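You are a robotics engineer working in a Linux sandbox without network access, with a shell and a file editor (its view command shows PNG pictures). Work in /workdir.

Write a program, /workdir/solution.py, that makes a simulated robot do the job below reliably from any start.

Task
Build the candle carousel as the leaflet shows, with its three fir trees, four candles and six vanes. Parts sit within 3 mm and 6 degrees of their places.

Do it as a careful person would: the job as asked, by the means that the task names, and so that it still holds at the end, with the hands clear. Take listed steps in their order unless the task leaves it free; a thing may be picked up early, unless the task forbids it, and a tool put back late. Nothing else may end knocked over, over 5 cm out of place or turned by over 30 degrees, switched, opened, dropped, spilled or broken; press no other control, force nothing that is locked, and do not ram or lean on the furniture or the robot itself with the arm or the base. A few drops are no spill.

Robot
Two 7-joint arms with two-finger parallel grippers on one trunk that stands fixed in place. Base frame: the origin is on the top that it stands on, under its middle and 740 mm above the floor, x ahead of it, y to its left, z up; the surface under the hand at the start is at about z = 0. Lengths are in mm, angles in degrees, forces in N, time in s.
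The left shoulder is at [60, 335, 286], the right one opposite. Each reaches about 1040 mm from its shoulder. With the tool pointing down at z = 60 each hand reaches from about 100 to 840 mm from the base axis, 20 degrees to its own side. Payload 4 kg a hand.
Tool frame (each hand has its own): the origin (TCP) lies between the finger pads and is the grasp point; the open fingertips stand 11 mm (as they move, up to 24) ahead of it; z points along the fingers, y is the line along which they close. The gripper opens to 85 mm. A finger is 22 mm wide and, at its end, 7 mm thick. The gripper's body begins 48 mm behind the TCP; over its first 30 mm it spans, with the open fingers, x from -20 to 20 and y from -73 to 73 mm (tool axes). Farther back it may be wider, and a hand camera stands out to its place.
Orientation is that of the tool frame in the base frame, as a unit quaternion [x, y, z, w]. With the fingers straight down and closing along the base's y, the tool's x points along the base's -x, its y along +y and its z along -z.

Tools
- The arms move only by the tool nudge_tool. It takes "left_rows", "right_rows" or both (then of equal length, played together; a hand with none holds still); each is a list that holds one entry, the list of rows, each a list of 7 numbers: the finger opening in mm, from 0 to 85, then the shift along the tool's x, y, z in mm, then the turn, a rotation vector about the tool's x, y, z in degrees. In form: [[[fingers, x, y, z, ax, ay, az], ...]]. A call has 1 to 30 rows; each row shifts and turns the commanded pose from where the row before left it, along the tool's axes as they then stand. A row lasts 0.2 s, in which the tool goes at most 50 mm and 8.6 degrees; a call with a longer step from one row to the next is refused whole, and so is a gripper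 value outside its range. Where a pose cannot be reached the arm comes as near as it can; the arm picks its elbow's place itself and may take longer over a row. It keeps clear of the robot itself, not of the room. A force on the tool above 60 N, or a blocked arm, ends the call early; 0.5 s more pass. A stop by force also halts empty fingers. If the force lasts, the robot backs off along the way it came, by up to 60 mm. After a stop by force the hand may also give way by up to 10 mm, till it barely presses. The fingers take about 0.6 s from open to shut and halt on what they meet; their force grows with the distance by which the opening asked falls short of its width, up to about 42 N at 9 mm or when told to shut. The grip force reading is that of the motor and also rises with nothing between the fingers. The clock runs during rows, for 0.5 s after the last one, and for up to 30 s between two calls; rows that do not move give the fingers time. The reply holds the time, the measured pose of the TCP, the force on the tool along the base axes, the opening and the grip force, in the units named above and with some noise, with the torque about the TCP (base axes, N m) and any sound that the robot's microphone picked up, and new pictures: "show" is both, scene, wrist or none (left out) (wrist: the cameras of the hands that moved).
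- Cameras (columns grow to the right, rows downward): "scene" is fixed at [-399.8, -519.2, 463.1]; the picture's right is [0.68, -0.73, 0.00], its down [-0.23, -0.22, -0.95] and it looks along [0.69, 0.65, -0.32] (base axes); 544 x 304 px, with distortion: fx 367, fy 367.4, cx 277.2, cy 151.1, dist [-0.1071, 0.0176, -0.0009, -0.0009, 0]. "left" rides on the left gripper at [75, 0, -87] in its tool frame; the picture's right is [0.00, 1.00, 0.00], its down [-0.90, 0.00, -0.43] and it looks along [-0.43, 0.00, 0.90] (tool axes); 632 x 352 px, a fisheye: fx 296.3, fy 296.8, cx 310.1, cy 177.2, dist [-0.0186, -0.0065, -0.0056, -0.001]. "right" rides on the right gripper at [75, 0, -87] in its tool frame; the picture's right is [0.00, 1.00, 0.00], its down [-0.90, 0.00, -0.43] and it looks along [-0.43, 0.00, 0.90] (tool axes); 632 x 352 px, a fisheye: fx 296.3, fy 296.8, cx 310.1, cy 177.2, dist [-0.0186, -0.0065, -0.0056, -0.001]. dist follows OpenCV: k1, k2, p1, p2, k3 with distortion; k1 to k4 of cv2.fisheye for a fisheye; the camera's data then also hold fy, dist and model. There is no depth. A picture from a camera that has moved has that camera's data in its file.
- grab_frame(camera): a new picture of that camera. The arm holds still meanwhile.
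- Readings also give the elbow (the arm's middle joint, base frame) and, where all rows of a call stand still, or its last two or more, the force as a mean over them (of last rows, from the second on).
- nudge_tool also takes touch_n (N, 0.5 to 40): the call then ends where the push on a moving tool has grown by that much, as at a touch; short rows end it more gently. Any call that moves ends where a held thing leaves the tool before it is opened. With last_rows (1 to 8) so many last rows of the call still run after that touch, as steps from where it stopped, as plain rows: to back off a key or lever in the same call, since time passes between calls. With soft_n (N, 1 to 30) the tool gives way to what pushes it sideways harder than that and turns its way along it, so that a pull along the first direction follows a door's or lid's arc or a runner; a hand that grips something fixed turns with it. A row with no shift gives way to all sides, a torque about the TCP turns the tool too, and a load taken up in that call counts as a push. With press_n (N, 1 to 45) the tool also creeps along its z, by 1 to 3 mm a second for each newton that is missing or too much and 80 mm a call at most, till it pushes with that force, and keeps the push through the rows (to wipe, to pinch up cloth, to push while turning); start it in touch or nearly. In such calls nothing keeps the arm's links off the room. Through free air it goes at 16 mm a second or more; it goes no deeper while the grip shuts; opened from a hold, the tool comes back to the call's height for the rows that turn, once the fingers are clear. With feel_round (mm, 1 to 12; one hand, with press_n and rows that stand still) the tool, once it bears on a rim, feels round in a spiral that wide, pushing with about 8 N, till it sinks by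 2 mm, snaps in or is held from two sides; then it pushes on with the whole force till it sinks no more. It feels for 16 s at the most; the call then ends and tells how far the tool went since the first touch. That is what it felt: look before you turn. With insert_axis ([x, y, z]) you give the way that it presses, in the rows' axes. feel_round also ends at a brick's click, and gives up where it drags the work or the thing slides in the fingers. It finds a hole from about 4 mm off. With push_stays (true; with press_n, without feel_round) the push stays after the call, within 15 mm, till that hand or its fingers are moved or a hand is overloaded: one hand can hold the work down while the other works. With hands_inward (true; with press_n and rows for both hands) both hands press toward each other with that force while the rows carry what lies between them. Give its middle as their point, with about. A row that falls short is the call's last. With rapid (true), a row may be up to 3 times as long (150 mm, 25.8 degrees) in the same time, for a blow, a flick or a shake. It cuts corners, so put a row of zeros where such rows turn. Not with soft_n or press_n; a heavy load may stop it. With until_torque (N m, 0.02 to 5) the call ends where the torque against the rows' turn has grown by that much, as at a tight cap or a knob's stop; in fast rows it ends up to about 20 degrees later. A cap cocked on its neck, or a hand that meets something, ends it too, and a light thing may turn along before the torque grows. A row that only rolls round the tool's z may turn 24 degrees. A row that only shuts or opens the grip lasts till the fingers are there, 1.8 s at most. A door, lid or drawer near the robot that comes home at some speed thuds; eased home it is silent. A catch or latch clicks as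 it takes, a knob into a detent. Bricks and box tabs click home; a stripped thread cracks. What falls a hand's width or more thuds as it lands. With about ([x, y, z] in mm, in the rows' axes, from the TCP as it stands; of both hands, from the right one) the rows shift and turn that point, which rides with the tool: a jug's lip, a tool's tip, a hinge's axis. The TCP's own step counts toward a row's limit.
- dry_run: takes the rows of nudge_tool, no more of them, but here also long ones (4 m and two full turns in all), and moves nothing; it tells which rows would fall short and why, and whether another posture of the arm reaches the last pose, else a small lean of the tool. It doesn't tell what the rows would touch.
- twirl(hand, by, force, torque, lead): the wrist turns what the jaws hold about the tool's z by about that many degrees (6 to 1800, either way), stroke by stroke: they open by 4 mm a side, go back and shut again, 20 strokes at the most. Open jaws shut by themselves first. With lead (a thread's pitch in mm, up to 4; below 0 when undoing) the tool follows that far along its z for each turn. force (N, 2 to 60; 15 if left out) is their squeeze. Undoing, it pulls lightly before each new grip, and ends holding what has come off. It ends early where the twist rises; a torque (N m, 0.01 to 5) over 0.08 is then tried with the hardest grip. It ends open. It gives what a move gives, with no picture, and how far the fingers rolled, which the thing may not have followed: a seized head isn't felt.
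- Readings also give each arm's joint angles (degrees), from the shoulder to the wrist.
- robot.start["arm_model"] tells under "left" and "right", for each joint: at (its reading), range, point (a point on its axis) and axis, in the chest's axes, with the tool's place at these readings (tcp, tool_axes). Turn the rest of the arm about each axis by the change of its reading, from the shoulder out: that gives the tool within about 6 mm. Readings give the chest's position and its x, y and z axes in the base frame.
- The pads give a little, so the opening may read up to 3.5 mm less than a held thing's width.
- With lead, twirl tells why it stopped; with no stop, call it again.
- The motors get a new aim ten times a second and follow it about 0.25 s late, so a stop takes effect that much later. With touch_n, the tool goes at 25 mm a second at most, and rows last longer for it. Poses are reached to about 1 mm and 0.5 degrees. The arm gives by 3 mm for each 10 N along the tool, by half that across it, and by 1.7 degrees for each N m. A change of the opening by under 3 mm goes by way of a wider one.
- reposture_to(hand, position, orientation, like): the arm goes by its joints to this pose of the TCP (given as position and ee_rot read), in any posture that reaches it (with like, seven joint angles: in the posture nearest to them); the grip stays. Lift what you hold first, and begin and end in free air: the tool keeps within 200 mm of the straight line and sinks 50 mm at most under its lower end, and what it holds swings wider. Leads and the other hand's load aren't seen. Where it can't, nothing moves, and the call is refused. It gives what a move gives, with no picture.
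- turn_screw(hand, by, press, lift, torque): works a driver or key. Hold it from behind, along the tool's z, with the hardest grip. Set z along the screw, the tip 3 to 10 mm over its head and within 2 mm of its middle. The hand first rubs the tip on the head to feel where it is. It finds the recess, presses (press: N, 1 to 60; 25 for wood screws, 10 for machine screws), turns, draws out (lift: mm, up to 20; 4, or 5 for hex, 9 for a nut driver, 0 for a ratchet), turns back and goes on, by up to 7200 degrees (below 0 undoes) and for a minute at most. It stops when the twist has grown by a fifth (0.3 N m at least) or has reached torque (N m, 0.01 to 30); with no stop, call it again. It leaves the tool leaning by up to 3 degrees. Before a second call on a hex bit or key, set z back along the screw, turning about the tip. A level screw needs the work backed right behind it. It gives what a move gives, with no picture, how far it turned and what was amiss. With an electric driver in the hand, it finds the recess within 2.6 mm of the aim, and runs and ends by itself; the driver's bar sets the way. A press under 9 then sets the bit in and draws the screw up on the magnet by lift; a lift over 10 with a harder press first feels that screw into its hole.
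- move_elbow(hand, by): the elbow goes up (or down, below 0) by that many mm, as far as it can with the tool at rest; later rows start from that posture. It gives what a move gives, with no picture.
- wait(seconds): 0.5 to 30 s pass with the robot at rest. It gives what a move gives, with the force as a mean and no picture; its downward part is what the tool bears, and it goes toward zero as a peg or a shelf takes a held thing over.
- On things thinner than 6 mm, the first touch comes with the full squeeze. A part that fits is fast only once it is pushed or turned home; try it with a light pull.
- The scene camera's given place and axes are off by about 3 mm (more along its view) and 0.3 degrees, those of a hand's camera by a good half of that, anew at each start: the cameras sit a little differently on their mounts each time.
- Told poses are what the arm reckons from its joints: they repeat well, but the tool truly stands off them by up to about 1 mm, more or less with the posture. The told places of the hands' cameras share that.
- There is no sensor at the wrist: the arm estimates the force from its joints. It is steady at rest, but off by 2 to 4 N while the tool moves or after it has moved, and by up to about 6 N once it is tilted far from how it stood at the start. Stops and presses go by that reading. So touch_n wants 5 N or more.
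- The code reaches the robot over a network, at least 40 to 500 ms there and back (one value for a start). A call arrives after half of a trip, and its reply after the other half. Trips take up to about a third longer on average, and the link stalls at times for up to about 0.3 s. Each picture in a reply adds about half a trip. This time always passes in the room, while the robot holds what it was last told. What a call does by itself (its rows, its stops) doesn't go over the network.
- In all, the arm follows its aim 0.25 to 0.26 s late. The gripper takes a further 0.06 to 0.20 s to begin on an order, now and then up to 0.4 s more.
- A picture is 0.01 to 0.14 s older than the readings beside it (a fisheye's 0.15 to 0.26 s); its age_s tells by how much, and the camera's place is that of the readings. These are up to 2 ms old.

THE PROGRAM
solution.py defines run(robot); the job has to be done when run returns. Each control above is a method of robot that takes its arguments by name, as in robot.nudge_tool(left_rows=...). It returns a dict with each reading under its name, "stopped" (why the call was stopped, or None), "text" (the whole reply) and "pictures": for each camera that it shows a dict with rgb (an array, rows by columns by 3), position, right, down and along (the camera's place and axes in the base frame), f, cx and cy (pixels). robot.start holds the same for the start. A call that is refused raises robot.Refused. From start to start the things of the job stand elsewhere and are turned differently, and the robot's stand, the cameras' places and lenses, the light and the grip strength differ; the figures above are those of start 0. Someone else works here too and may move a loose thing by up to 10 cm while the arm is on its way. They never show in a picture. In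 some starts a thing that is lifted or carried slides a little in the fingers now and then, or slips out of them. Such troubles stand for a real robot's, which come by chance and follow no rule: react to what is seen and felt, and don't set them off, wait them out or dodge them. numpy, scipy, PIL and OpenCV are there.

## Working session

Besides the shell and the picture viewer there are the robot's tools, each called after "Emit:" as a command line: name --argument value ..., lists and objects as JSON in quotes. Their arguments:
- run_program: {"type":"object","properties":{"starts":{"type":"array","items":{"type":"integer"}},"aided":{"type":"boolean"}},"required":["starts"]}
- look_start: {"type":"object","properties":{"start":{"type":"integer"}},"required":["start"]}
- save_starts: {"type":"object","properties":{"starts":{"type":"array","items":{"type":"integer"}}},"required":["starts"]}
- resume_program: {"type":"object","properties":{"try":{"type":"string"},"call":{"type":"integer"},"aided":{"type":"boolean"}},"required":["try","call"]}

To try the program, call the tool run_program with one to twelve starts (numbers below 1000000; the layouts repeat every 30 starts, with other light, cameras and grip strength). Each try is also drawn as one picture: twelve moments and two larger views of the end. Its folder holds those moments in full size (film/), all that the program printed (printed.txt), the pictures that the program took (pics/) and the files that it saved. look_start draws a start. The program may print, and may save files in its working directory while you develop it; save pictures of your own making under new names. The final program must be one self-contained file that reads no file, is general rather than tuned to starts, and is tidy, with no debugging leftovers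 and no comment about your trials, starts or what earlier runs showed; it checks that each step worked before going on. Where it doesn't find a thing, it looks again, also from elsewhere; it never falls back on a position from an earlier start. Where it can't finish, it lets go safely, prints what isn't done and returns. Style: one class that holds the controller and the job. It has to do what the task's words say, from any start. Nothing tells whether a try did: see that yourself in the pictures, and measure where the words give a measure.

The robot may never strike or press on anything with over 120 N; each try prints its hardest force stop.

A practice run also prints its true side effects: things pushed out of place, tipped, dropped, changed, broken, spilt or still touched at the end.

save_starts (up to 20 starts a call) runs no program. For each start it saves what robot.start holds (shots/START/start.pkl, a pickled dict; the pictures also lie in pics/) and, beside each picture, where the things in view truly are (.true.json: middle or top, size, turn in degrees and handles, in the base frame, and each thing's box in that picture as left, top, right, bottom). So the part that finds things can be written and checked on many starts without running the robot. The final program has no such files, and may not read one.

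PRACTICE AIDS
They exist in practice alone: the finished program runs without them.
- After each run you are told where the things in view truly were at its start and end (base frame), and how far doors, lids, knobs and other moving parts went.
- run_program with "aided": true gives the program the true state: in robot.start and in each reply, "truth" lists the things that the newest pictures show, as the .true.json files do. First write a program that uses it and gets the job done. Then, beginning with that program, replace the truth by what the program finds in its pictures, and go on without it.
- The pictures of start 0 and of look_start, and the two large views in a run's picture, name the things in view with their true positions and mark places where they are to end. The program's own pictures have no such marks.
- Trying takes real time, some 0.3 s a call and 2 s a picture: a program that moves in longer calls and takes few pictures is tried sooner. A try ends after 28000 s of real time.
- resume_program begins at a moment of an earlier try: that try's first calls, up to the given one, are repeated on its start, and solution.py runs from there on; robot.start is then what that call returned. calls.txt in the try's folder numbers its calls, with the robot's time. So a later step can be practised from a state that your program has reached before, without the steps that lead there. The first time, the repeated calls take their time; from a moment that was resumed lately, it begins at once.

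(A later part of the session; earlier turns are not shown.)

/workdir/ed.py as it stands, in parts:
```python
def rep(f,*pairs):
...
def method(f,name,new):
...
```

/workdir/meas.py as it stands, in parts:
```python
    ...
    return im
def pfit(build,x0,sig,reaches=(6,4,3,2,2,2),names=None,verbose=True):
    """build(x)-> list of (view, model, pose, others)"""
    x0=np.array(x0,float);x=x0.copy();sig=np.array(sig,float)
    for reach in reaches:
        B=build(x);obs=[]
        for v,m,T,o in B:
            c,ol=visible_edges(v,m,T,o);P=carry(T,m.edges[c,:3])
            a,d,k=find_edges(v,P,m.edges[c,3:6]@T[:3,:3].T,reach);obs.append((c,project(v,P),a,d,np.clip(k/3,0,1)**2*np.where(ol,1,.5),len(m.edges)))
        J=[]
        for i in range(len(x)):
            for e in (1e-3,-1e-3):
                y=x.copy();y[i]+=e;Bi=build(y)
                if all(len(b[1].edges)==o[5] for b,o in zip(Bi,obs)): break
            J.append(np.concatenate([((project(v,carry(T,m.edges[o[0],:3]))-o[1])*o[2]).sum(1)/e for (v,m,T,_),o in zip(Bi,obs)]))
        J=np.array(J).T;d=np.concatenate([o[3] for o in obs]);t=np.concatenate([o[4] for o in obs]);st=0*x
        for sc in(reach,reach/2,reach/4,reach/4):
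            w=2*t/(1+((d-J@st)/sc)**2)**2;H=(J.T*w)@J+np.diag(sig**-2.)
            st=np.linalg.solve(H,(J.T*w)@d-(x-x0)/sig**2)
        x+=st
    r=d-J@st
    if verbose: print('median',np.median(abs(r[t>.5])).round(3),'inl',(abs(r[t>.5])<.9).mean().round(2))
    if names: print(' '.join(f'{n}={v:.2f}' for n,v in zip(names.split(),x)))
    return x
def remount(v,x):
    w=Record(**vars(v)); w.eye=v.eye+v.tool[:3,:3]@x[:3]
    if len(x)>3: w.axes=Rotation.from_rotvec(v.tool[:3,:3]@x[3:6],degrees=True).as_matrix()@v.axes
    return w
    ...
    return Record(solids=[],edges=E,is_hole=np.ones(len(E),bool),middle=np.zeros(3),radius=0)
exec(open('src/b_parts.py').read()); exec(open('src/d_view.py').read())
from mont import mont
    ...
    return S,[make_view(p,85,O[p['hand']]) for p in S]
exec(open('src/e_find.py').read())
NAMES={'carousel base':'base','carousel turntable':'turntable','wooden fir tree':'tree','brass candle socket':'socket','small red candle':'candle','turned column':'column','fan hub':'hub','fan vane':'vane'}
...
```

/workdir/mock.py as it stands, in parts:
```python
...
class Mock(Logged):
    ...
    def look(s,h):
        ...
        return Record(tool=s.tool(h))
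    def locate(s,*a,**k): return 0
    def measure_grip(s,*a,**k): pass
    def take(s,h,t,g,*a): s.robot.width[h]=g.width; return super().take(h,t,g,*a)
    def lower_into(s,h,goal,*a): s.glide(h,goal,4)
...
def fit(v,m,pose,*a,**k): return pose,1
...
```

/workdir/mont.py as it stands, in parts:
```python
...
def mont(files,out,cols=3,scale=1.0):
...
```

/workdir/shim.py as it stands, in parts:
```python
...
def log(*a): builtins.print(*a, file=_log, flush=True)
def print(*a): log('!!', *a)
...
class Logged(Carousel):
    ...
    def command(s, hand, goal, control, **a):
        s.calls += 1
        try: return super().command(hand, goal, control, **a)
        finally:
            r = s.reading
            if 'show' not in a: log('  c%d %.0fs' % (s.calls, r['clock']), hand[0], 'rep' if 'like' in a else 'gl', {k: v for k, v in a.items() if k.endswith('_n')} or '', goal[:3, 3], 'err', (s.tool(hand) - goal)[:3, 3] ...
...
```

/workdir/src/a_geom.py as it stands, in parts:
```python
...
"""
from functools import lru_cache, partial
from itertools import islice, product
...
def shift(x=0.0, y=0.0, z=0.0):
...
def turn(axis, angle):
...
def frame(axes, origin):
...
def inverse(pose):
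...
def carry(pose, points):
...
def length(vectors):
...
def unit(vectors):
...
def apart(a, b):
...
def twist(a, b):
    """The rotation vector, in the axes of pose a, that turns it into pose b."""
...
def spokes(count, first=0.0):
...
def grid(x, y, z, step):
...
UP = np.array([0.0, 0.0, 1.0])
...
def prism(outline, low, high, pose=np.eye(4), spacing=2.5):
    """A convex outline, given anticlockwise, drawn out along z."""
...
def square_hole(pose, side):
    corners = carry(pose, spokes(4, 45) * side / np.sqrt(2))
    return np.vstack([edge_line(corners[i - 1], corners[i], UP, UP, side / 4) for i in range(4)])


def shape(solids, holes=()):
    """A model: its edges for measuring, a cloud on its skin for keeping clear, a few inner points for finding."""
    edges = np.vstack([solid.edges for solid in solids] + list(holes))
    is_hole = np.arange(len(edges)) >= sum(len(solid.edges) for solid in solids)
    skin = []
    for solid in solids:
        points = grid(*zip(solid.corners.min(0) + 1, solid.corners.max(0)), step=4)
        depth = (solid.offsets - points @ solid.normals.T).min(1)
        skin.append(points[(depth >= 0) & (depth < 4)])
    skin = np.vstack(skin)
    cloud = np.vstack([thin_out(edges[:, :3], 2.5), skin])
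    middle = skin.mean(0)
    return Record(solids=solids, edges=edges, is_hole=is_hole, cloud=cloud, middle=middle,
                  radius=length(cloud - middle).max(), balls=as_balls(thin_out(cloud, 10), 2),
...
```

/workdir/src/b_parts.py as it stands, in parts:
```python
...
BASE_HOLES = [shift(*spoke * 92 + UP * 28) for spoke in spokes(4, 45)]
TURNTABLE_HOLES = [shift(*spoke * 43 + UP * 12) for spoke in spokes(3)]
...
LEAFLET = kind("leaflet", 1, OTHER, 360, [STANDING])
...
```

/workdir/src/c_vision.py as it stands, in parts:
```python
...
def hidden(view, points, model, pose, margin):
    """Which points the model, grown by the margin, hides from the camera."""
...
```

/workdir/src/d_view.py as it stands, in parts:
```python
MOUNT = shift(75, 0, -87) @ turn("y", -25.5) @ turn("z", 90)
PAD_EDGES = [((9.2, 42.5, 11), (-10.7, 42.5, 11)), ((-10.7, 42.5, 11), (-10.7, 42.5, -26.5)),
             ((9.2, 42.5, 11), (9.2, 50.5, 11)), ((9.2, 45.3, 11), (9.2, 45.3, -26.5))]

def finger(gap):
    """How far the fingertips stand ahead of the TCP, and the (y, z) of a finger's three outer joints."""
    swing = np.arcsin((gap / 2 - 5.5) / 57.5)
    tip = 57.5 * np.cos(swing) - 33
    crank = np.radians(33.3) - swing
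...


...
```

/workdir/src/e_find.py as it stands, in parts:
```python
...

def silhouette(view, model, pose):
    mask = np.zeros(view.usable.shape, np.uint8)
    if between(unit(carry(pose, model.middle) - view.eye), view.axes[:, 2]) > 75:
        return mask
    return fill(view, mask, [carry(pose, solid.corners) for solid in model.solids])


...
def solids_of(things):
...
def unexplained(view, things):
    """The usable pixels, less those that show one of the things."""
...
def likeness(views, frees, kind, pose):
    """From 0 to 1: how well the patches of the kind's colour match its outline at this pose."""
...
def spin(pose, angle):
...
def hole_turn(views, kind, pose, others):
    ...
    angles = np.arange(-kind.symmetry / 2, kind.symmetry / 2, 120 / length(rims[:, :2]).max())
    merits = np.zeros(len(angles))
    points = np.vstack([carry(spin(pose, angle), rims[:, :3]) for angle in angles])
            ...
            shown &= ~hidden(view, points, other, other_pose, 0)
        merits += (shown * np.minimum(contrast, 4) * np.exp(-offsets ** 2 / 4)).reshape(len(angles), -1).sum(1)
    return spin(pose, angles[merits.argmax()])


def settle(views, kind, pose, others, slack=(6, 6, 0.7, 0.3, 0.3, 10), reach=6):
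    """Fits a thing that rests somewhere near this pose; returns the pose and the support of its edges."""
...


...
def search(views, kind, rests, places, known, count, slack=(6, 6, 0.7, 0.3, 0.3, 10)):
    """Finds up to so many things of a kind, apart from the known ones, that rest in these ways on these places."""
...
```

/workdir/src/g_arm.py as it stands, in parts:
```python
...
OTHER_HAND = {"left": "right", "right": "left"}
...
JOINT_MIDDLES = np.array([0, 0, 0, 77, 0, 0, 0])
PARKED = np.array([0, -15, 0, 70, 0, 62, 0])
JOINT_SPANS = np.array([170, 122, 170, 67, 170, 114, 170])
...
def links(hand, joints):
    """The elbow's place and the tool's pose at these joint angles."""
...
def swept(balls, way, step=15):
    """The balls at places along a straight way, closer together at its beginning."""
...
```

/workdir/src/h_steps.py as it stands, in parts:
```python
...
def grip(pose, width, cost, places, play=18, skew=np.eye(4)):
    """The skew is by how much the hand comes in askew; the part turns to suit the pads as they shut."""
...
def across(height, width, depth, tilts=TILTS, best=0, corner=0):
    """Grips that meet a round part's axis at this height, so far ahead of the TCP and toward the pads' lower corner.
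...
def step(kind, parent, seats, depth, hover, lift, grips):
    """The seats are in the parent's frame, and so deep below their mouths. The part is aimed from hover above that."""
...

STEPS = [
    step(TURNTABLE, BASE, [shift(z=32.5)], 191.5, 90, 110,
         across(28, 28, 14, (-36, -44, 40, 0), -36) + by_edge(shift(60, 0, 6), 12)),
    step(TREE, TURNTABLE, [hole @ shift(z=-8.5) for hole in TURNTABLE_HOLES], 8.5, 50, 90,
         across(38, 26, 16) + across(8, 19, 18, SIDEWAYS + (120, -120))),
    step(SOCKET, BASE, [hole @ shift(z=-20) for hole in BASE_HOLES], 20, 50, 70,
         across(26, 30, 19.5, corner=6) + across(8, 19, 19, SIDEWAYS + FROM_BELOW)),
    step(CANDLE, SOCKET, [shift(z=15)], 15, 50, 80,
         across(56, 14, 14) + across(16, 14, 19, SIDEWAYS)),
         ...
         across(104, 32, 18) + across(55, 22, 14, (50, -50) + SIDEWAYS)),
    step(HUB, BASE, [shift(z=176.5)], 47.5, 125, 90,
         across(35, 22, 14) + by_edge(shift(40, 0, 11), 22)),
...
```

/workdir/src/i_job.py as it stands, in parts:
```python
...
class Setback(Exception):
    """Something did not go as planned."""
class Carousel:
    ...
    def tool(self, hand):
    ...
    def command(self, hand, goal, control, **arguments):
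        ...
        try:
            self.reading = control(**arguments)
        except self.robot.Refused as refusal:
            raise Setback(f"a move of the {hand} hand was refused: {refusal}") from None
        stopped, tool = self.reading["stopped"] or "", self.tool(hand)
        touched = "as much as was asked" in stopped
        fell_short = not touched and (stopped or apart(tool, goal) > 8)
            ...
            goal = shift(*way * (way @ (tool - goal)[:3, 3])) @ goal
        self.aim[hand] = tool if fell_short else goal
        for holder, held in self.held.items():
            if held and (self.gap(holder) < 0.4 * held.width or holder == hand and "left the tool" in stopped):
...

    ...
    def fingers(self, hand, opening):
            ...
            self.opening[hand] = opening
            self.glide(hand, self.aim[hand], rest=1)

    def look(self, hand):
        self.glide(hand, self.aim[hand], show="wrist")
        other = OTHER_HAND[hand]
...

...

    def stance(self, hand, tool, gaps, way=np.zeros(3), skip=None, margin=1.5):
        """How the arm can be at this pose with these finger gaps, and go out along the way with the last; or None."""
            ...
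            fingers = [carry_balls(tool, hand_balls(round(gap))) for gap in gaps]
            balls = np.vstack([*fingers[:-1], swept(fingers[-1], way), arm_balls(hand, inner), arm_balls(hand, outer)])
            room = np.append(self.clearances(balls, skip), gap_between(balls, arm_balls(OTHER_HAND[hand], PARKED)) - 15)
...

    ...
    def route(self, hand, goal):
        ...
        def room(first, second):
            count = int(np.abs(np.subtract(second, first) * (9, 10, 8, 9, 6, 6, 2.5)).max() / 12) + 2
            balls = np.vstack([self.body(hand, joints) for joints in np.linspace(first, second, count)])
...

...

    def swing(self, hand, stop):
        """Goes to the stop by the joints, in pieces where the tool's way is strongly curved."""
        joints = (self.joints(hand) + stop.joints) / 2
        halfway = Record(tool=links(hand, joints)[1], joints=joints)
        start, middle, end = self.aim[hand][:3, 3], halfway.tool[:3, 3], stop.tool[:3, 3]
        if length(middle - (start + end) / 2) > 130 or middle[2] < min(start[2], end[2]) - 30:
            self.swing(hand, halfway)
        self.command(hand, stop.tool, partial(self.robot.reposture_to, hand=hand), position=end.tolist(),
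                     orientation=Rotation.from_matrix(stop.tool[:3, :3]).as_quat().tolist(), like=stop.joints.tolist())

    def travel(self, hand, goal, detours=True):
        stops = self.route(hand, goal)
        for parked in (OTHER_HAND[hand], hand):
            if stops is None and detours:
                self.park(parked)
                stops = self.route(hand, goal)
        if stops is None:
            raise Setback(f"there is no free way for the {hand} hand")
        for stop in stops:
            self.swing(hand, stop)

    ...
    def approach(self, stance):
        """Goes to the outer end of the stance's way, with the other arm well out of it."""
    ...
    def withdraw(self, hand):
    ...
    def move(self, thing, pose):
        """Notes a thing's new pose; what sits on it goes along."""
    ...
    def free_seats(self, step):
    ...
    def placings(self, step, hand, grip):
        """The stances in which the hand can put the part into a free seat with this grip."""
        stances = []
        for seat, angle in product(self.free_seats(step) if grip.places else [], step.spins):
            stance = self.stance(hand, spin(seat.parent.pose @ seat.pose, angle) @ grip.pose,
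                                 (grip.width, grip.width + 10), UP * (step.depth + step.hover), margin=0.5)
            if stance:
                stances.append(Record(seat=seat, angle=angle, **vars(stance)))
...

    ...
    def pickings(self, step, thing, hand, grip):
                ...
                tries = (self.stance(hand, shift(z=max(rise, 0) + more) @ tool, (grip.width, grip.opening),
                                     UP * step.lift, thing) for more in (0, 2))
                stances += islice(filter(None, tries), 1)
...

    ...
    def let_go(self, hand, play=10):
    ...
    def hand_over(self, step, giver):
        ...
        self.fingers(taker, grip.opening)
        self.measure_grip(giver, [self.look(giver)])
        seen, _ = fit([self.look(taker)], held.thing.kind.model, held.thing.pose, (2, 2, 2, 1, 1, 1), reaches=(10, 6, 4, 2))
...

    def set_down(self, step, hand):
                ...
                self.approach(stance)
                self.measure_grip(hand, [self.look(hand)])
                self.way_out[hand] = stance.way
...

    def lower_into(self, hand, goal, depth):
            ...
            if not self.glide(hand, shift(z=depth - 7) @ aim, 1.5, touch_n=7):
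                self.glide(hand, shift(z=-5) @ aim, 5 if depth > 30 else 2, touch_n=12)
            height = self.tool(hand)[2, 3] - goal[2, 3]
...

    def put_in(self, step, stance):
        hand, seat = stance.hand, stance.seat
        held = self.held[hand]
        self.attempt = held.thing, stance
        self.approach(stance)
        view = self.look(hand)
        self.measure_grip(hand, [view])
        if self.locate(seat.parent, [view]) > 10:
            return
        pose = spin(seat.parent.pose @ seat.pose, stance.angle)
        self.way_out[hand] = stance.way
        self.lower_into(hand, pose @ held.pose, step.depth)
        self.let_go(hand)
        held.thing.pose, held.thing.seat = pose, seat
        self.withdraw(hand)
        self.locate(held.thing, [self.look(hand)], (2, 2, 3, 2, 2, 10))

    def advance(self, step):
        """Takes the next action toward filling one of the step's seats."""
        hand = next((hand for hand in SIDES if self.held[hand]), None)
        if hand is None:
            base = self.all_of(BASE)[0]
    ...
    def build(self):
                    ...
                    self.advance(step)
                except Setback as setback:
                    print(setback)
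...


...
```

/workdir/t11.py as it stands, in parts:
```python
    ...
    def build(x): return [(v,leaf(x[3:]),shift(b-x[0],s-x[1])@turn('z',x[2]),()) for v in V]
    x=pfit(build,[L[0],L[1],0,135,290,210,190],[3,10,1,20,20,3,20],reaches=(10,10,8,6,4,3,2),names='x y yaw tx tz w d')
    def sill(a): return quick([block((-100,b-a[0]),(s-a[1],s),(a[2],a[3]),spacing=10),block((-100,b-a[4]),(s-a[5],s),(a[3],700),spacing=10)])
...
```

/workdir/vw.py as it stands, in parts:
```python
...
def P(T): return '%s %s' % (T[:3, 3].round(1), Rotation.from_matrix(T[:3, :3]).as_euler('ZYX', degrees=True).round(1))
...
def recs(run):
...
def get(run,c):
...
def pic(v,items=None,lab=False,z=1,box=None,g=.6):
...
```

View /workdir/v/a.png

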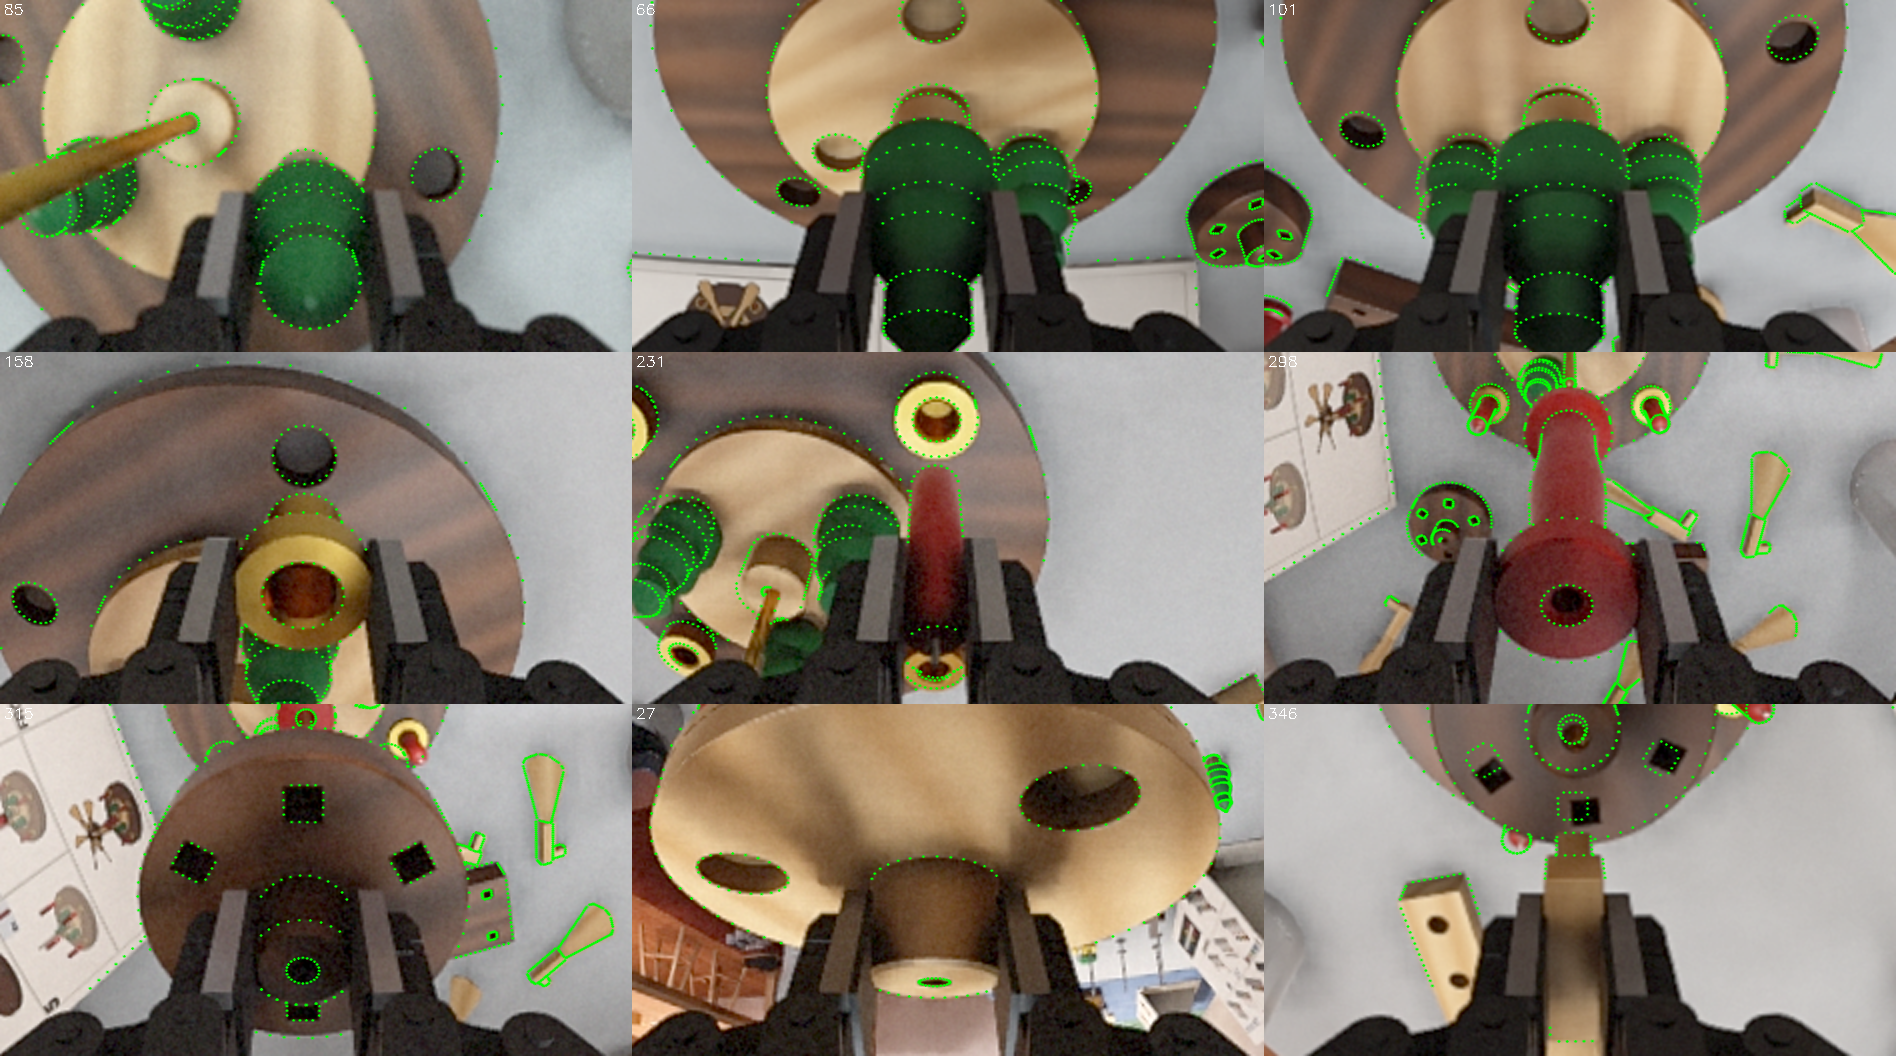

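```bash
cd /workdir; python3 - <<'E'
from ed import *
s=open('src/d_view.py').read(); a=s.index('PAD_EDGES'); b=s.index('\n\n\ndef finger')
s=s[:a]+'''PAD_EDGES = [((9.5, 42.5, 9.5), (-10.4, 42.5, 9.5)), ((-10.4, 42.5, 9.5), (-10.4, 42.5, -28)),
             ((9.5, 42.5, 9.5), (9.5, 50.5, 9.5)), ((9.5, 45.3, 9.5), (9.5, 45.3, -28))]'''+s[b:]; open('src/d_view.py','w').write(s)
rep('a','side / 4)','side / 5)','''def shape(''','''def piece(model, point, reach):
    """The model with only those edges that lie near the point."""
    near = length(model.edges[:, :3] - point) < reach
    return Record(**{**vars(model), "edges": model.edges[near], "is_hole": model.is_hole[near]})


def shape(''')
rep('e','merits = np.zeros(len(angles))','merits = -np.abs(angles) / 5','shown * np.minimum(contrast, 4) * np.exp(-offsets ** 2 / 4))','shown * (np.minimum(contrast, 4) * np.exp(-offsets ** 2 / 4) - 1))')
rep('h','shift(z=-20) for hole in BASE_HOLES], 20,','shift(z=-12) for hole in BASE_HOLES], 12,','across(26, 30, 19.5, corner=6)','across(25, 30, 16, corner=3)','[shift(z=15)], 15, 50','[shift(z=8.5)], 21.5, 50',
 'shift(z=-8.5) for hole in TURNTABLE_HOLES], 8.5','shift(z=-8) for hole in TURNTABLE_HOLES], 8','47.5, 125,','47.5, 90,',
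'''STEPS = [''','''def aiming_way(step, grip):
    """The way from the seat, in the part's axes, to where the camera sees the mouth past the held part."""
    camera = Record(eye=carry(grip.pose, MOUNT[:3, 3]))
    for aside in range(0, 50, 8):
        way = UP * (step.depth + step.hover) - aside * unit(camera.eye * (1, 1, 0))
        if not hidden(camera, spokes(8) * min(step.hover / 4, 11) + UP * step.depth - way, step.kind.model, np.eye(4), 1).any():
            break
    return way


STEPS = [''')
method('i','glide','''
    def follow(self, hand, poses, **options):
        """Takes the tool through the poses, one a row. Tells whether that ended at a touch."""
        for first in range(0, len(poses), 30):
            part = [self.aim[hand], *poses[first:first + 30]]
            rows = [[self.opening[hand], *carry(inverse(a), b[:3, 3]), *twist(a, b)] for a, b in zip(part, part[1:])]
            options[f"{hand}_rows"] = [np.array(rows, float).tolist()]
            if self.command(hand, part[-1], self.robot.nudge_tool, **options):
                return True
        return False

    def glide(self, hand, goal, stride=30, **options):
        """Moves the tool in a straight line, so many mm a row."""
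        start = self.aim[hand]
        way, rotation = goal[:3, 3] - start[:3, 3], twist(start, goal)
        shares = np.linspace(0, 1, int(max(length(way) / stride, length(rotation) / 5)) + 2)[1:]
        return self.follow(hand, [frame(start[:3, :3] @ Rotation.from_rotvec(share * rotation, degrees=True).as_matrix(),
                                        start[:3, 3] + share * way) for share in shares], **options)
''')
method('i','swing','''
    def swing(self, hand, stop):
        """Goes to the stop with all joints turning evenly; in halves, or row by row, where that is not offered."""
        joints = self.joints(hand)
        path = np.linspace(joints, stop.joints, int(np.abs(stop.joints - joints) @ JOINT_LEVERS / 25) + 3)
        tools = [links(hand, joints)[1] for joints in path]
        places = np.array(tools)[:, :3, 3]
        if (length(places - np.linspace(places[0], places[-1], len(places))).max() < 150
                and places[:, 2].min() > places[[0, -1], 2].min() - 35):
            with suppress(self.robot.Refused):
                self.command(hand, stop.tool, partial(self.robot.reposture_to, hand=hand), like=stop.joints.tolist(),
                             position=stop.tool[:3, 3].tolist(),
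                             orientation=Rotation.from_matrix(stop.tool[:3, :3]).as_quat().tolist())
                return
        if np.abs(stop.joints - joints).max() < 40:
            self.follow(hand, tools[1:-1] + [stop.tool])
        else:
            self.swing(hand, Record(tool=tools[len(path) // 2], joints=path[len(path) // 2]))
            self.swing(hand, stop)
''')
method('i','locate','''
    def locate(self, thing, views):
        """Finds a thing again, at or near its noted place. Tells whether it has all but kept that place."""
        kind, others, noted = thing.kind, self.others(thing), thing.pose
        if thing.seat:
            pose, thing.merit = settle(views, kind, noted, solids_of(others), (2, 2, 1, 0, 0, 5), 8)
        else:
            pose, support = settle(views, kind, noted, solids_of(others), LEVEL, 12)
            thing.merit = support * likeness(views, [unexplained(view, others) for view in views], kind, pose)
            if thing.merit < 0.35:
                x, y = carry(noted, kind.model.middle)[:2]
                for found in search(views, kind, [noted], grid((x - 130, x + 130), (y - 130, y + 130), (0, 0), 3), others, 1):
                    if found.merit > thing.merit + 0.05:
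                        pose, thing.merit = found.pose, found.merit
        if thing.merit < 0.2:
            raise Setback(f"the {kind.name} is not where it was")
        self.move(thing, pose)
        return apart(pose, noted) < 10 and length(twist(pose, noted)) < 8
''')
method('i','measure_grip','''
    def measure_grip(self, hand, view):
        """Finds out how the held part sits in the fingers. That it has slid is believed only on good evidence."""
        held = self.held[hand]
        refit = partial(fit, [view], held.thing.kind.model, view.tool @ inverse(held.pose), axes=view.tool[:3, :3])
        pose, support = refit((3, 0.7, 3, 1, 5, 1), reaches=(14, 10, 6, 4, 2, 2))
        kept, kept_support = refit((0.7, 0.5, 0.7, 0.5, 1, 1), reaches=(3, 2, 2))
        if kept_support > support - 0.08:
            pose, support = kept, kept_support
        held.thing.pose, held.thing.merit, held.pose = pose, support, inverse(pose) @ view.tool
''')
method('i','put_in','''
    def put_in(self, step, stance):
        hand, seat = stance.hand, stance.seat
        held, parent = self.held[hand], seat.parent
        self.attempt = held.thing, stance
        self.approach(stance)
        view = self.look(hand)
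        self.measure_grip(hand, view)
        if not self.locate(parent, [view]):
            return
        mouth = piece(parent.kind.model, carry(seat.pose, UP * step.depth), np.clip(step.depth, 16, 60))
        seen, _ = fit([view], mouth, parent.pose, (1, 1, 0.2, 0, 0, 0), solids_of(self.others(parent)), reaches=(3, 2, 2))
        pose = spin(seen @ seat.pose, stance.angle)
        self.way_out[hand] = UP * (step.depth + 30)
        self.lower_into(hand, pose @ held.pose, step.depth)
        self.let_go(hand)
        held.thing.pose, held.thing.seat = pose, seat
        self.glide(hand, shift(z=30) @ self.aim[hand], 15)
        self.locate(held.thing, [self.look(hand)])
        self.withdraw(hand)
''')
rep('i','''        try:
            self.reading = control(**arguments)
        except self.robot.Refused as refusal:
            raise Setback(f"a move of the {hand} hand was refused: {refusal}") from None
''','''        self.reading = control(**arguments)
''','except Setback as','except (Setback, self.robot.Refused) as',
'self.glide(hand, self.aim[hand], rest=1)','self.follow(hand, [self.aim[hand]] * 2)','self.glide(hand, self.aim[hand], show="wrist")','self.follow(hand, [self.aim[hand]], show="wrist")',
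'''        self.aim[hand] = tool if fell_short else goal
''','''        if apart(tool, goal) > 1.6:
            goal = frame(goal[:3, :3], tool[:3, 3])
        self.aim[hand] = tool if fell_short else goal
''','(9, 10, 8, 9, 6, 6, 2.5)','JOINT_LEVERS',
'''        stances = []
        for seat, angle in product(self.free_seats(step) if grip.places else [], step.spins):
            stance = self.stance(hand, spin(seat.parent.pose @ seat.pose, angle) @ grip.pose,
                                 (grip.width, grip.width + 10), UP * (step.depth + step.hover), margin=0.5)
''','''        if not grip.places:
            return []
        stances, way = [], aiming_way(step, grip)
        for seat, angle in product(self.free_seats(step), step.spins):
            pose = spin(seat.parent.pose @ seat.pose, angle)
            stance = self.stance(hand, pose @ grip.pose, (grip.width, grip.width + 10), pose[:3, :3] @ way, step.depth,
                                 margin=0.5)
''','way=np.zeros(3), skip=None','way=np.zeros(3), rise=0, skip=None','swept(fingers[-1], way), arm','''swept(fingers[-1], UP * rise), swept(fingers[-1] + (0, 0, rise, 0), way - UP * rise),
                               arm''','UP * step.lift, thing) for more','UP * step.lift, skip=thing) for more',
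'self.measure_grip(giver, [self.look(giver)])','self.measure_grip(giver, self.look(giver))','''                self.measure_grip(hand, [self.look(hand)])''','''                self.measure_grip(hand, self.look(hand))''','self.measure_grip(hand, [self.look(hand)])','self.measure_grip(hand, self.look(hand))',
'shift(z=-5) @ aim, 5 if depth > 30 else 2, touch_n=12','shift(z=-5) @ aim, 5 if depth > 30 else 2.5, touch_n=9')
rep('g','PARKED = ','JOINT_LEVERS = np.array([10, 10, 8, 9, 6, 6, 3.5])\nPARKED = ')
rep('a','from functools','from contextlib import suppress\nfrom functools')
s=open('src/e_find.py').read(); s=s.replace('slack=(6, 6, 0.7, 0.3, 0.3, 10)','slack=LEVEL').replace('things\n\n\ndef silhouette','things\n\nLEVEL = (6, 6, 0.7, 0, 0, 10)\n\n\ndef silhouette'); open('src/e_find.py','w').write(s)
rep('mock.py','def locate(s,*a,**k): return 0','def locate(s,*a,**k): return True')
rep('shim.py',"""        finally:
            r = s.reading""","""        except s.robot.Refused as x: log('!! refused', x, s.joints(hand), np.array(a.get('like', 0)), s.joints(OTHER_HAND[hand])); raise
        finally:
            r = s.reading""")
E
cat > t18.py <<'E'
from vw import *
src=open('meas.py').read(); exec(src[src.index('def pfit'):src.index('def remount')])
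def quick(solids):
    E=np.vstack([s.edges for s in solids]);C=np.vstack([s.corners for s in solids]);return Record(solids=solids,edges=E,is_hole=np.zeros(len(E),bool),middle=C.mean(0),radius=length(C-C.mean(0)).max())
def leaf(a): return quick([prism([(0,0),(2,0),(a[0]+2,a[1]),(a[0],a[1])],-a[2],a[2],turn('x',90),spacing=12)])
ims=[]
for run,cs in(('008:5',[311,327,333,346]),('008:0',[321,315,337,338])):
    V=[get(run,c) for c in list(recs(run))[:6]+cs];L=max([t for t in V[-1].things if t.kind is LEAFLET],key=lambda t:t.pose[1,3]).pose
    def build(x): return [(v,leaf(x[3:]),shift(x[0],x[1])@turn('z',x[2]),()) for v in V]
    x=pfit(build,[L[0,3],L[1,3],0,135,255,210],[3,10,1,20,20,3],reaches=(20,14,10,10,8,6,4,3,2),names='x y yaw tx tz w');print(P(L),V[-1].walls)
    ims+=[pic(v,[build(x)[0][1:3]],g=1) for v in (V[0],V[3],V[7])]
mont(ims,'v/a.png',3)
E
python3 t18.py
```

```text
median 0.34 inl 0.87
x=547.02 y=345.40 yaw=-0.08 tx=147.04 tz=265.76 w=210.16
[547.1 345.4   0. ] [-0.  0.  0.] (np.float64(753.0), np.float64(946.0))
median 0.387 inl 0.83
x=547.27 y=145.70 yaw=-0.19 tx=147.98 tz=264.80 w=210.36
[547.7 145.5   0. ] [-0.2  0.   0. ] (np.float64(756.0), np.float64(748.0))
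```

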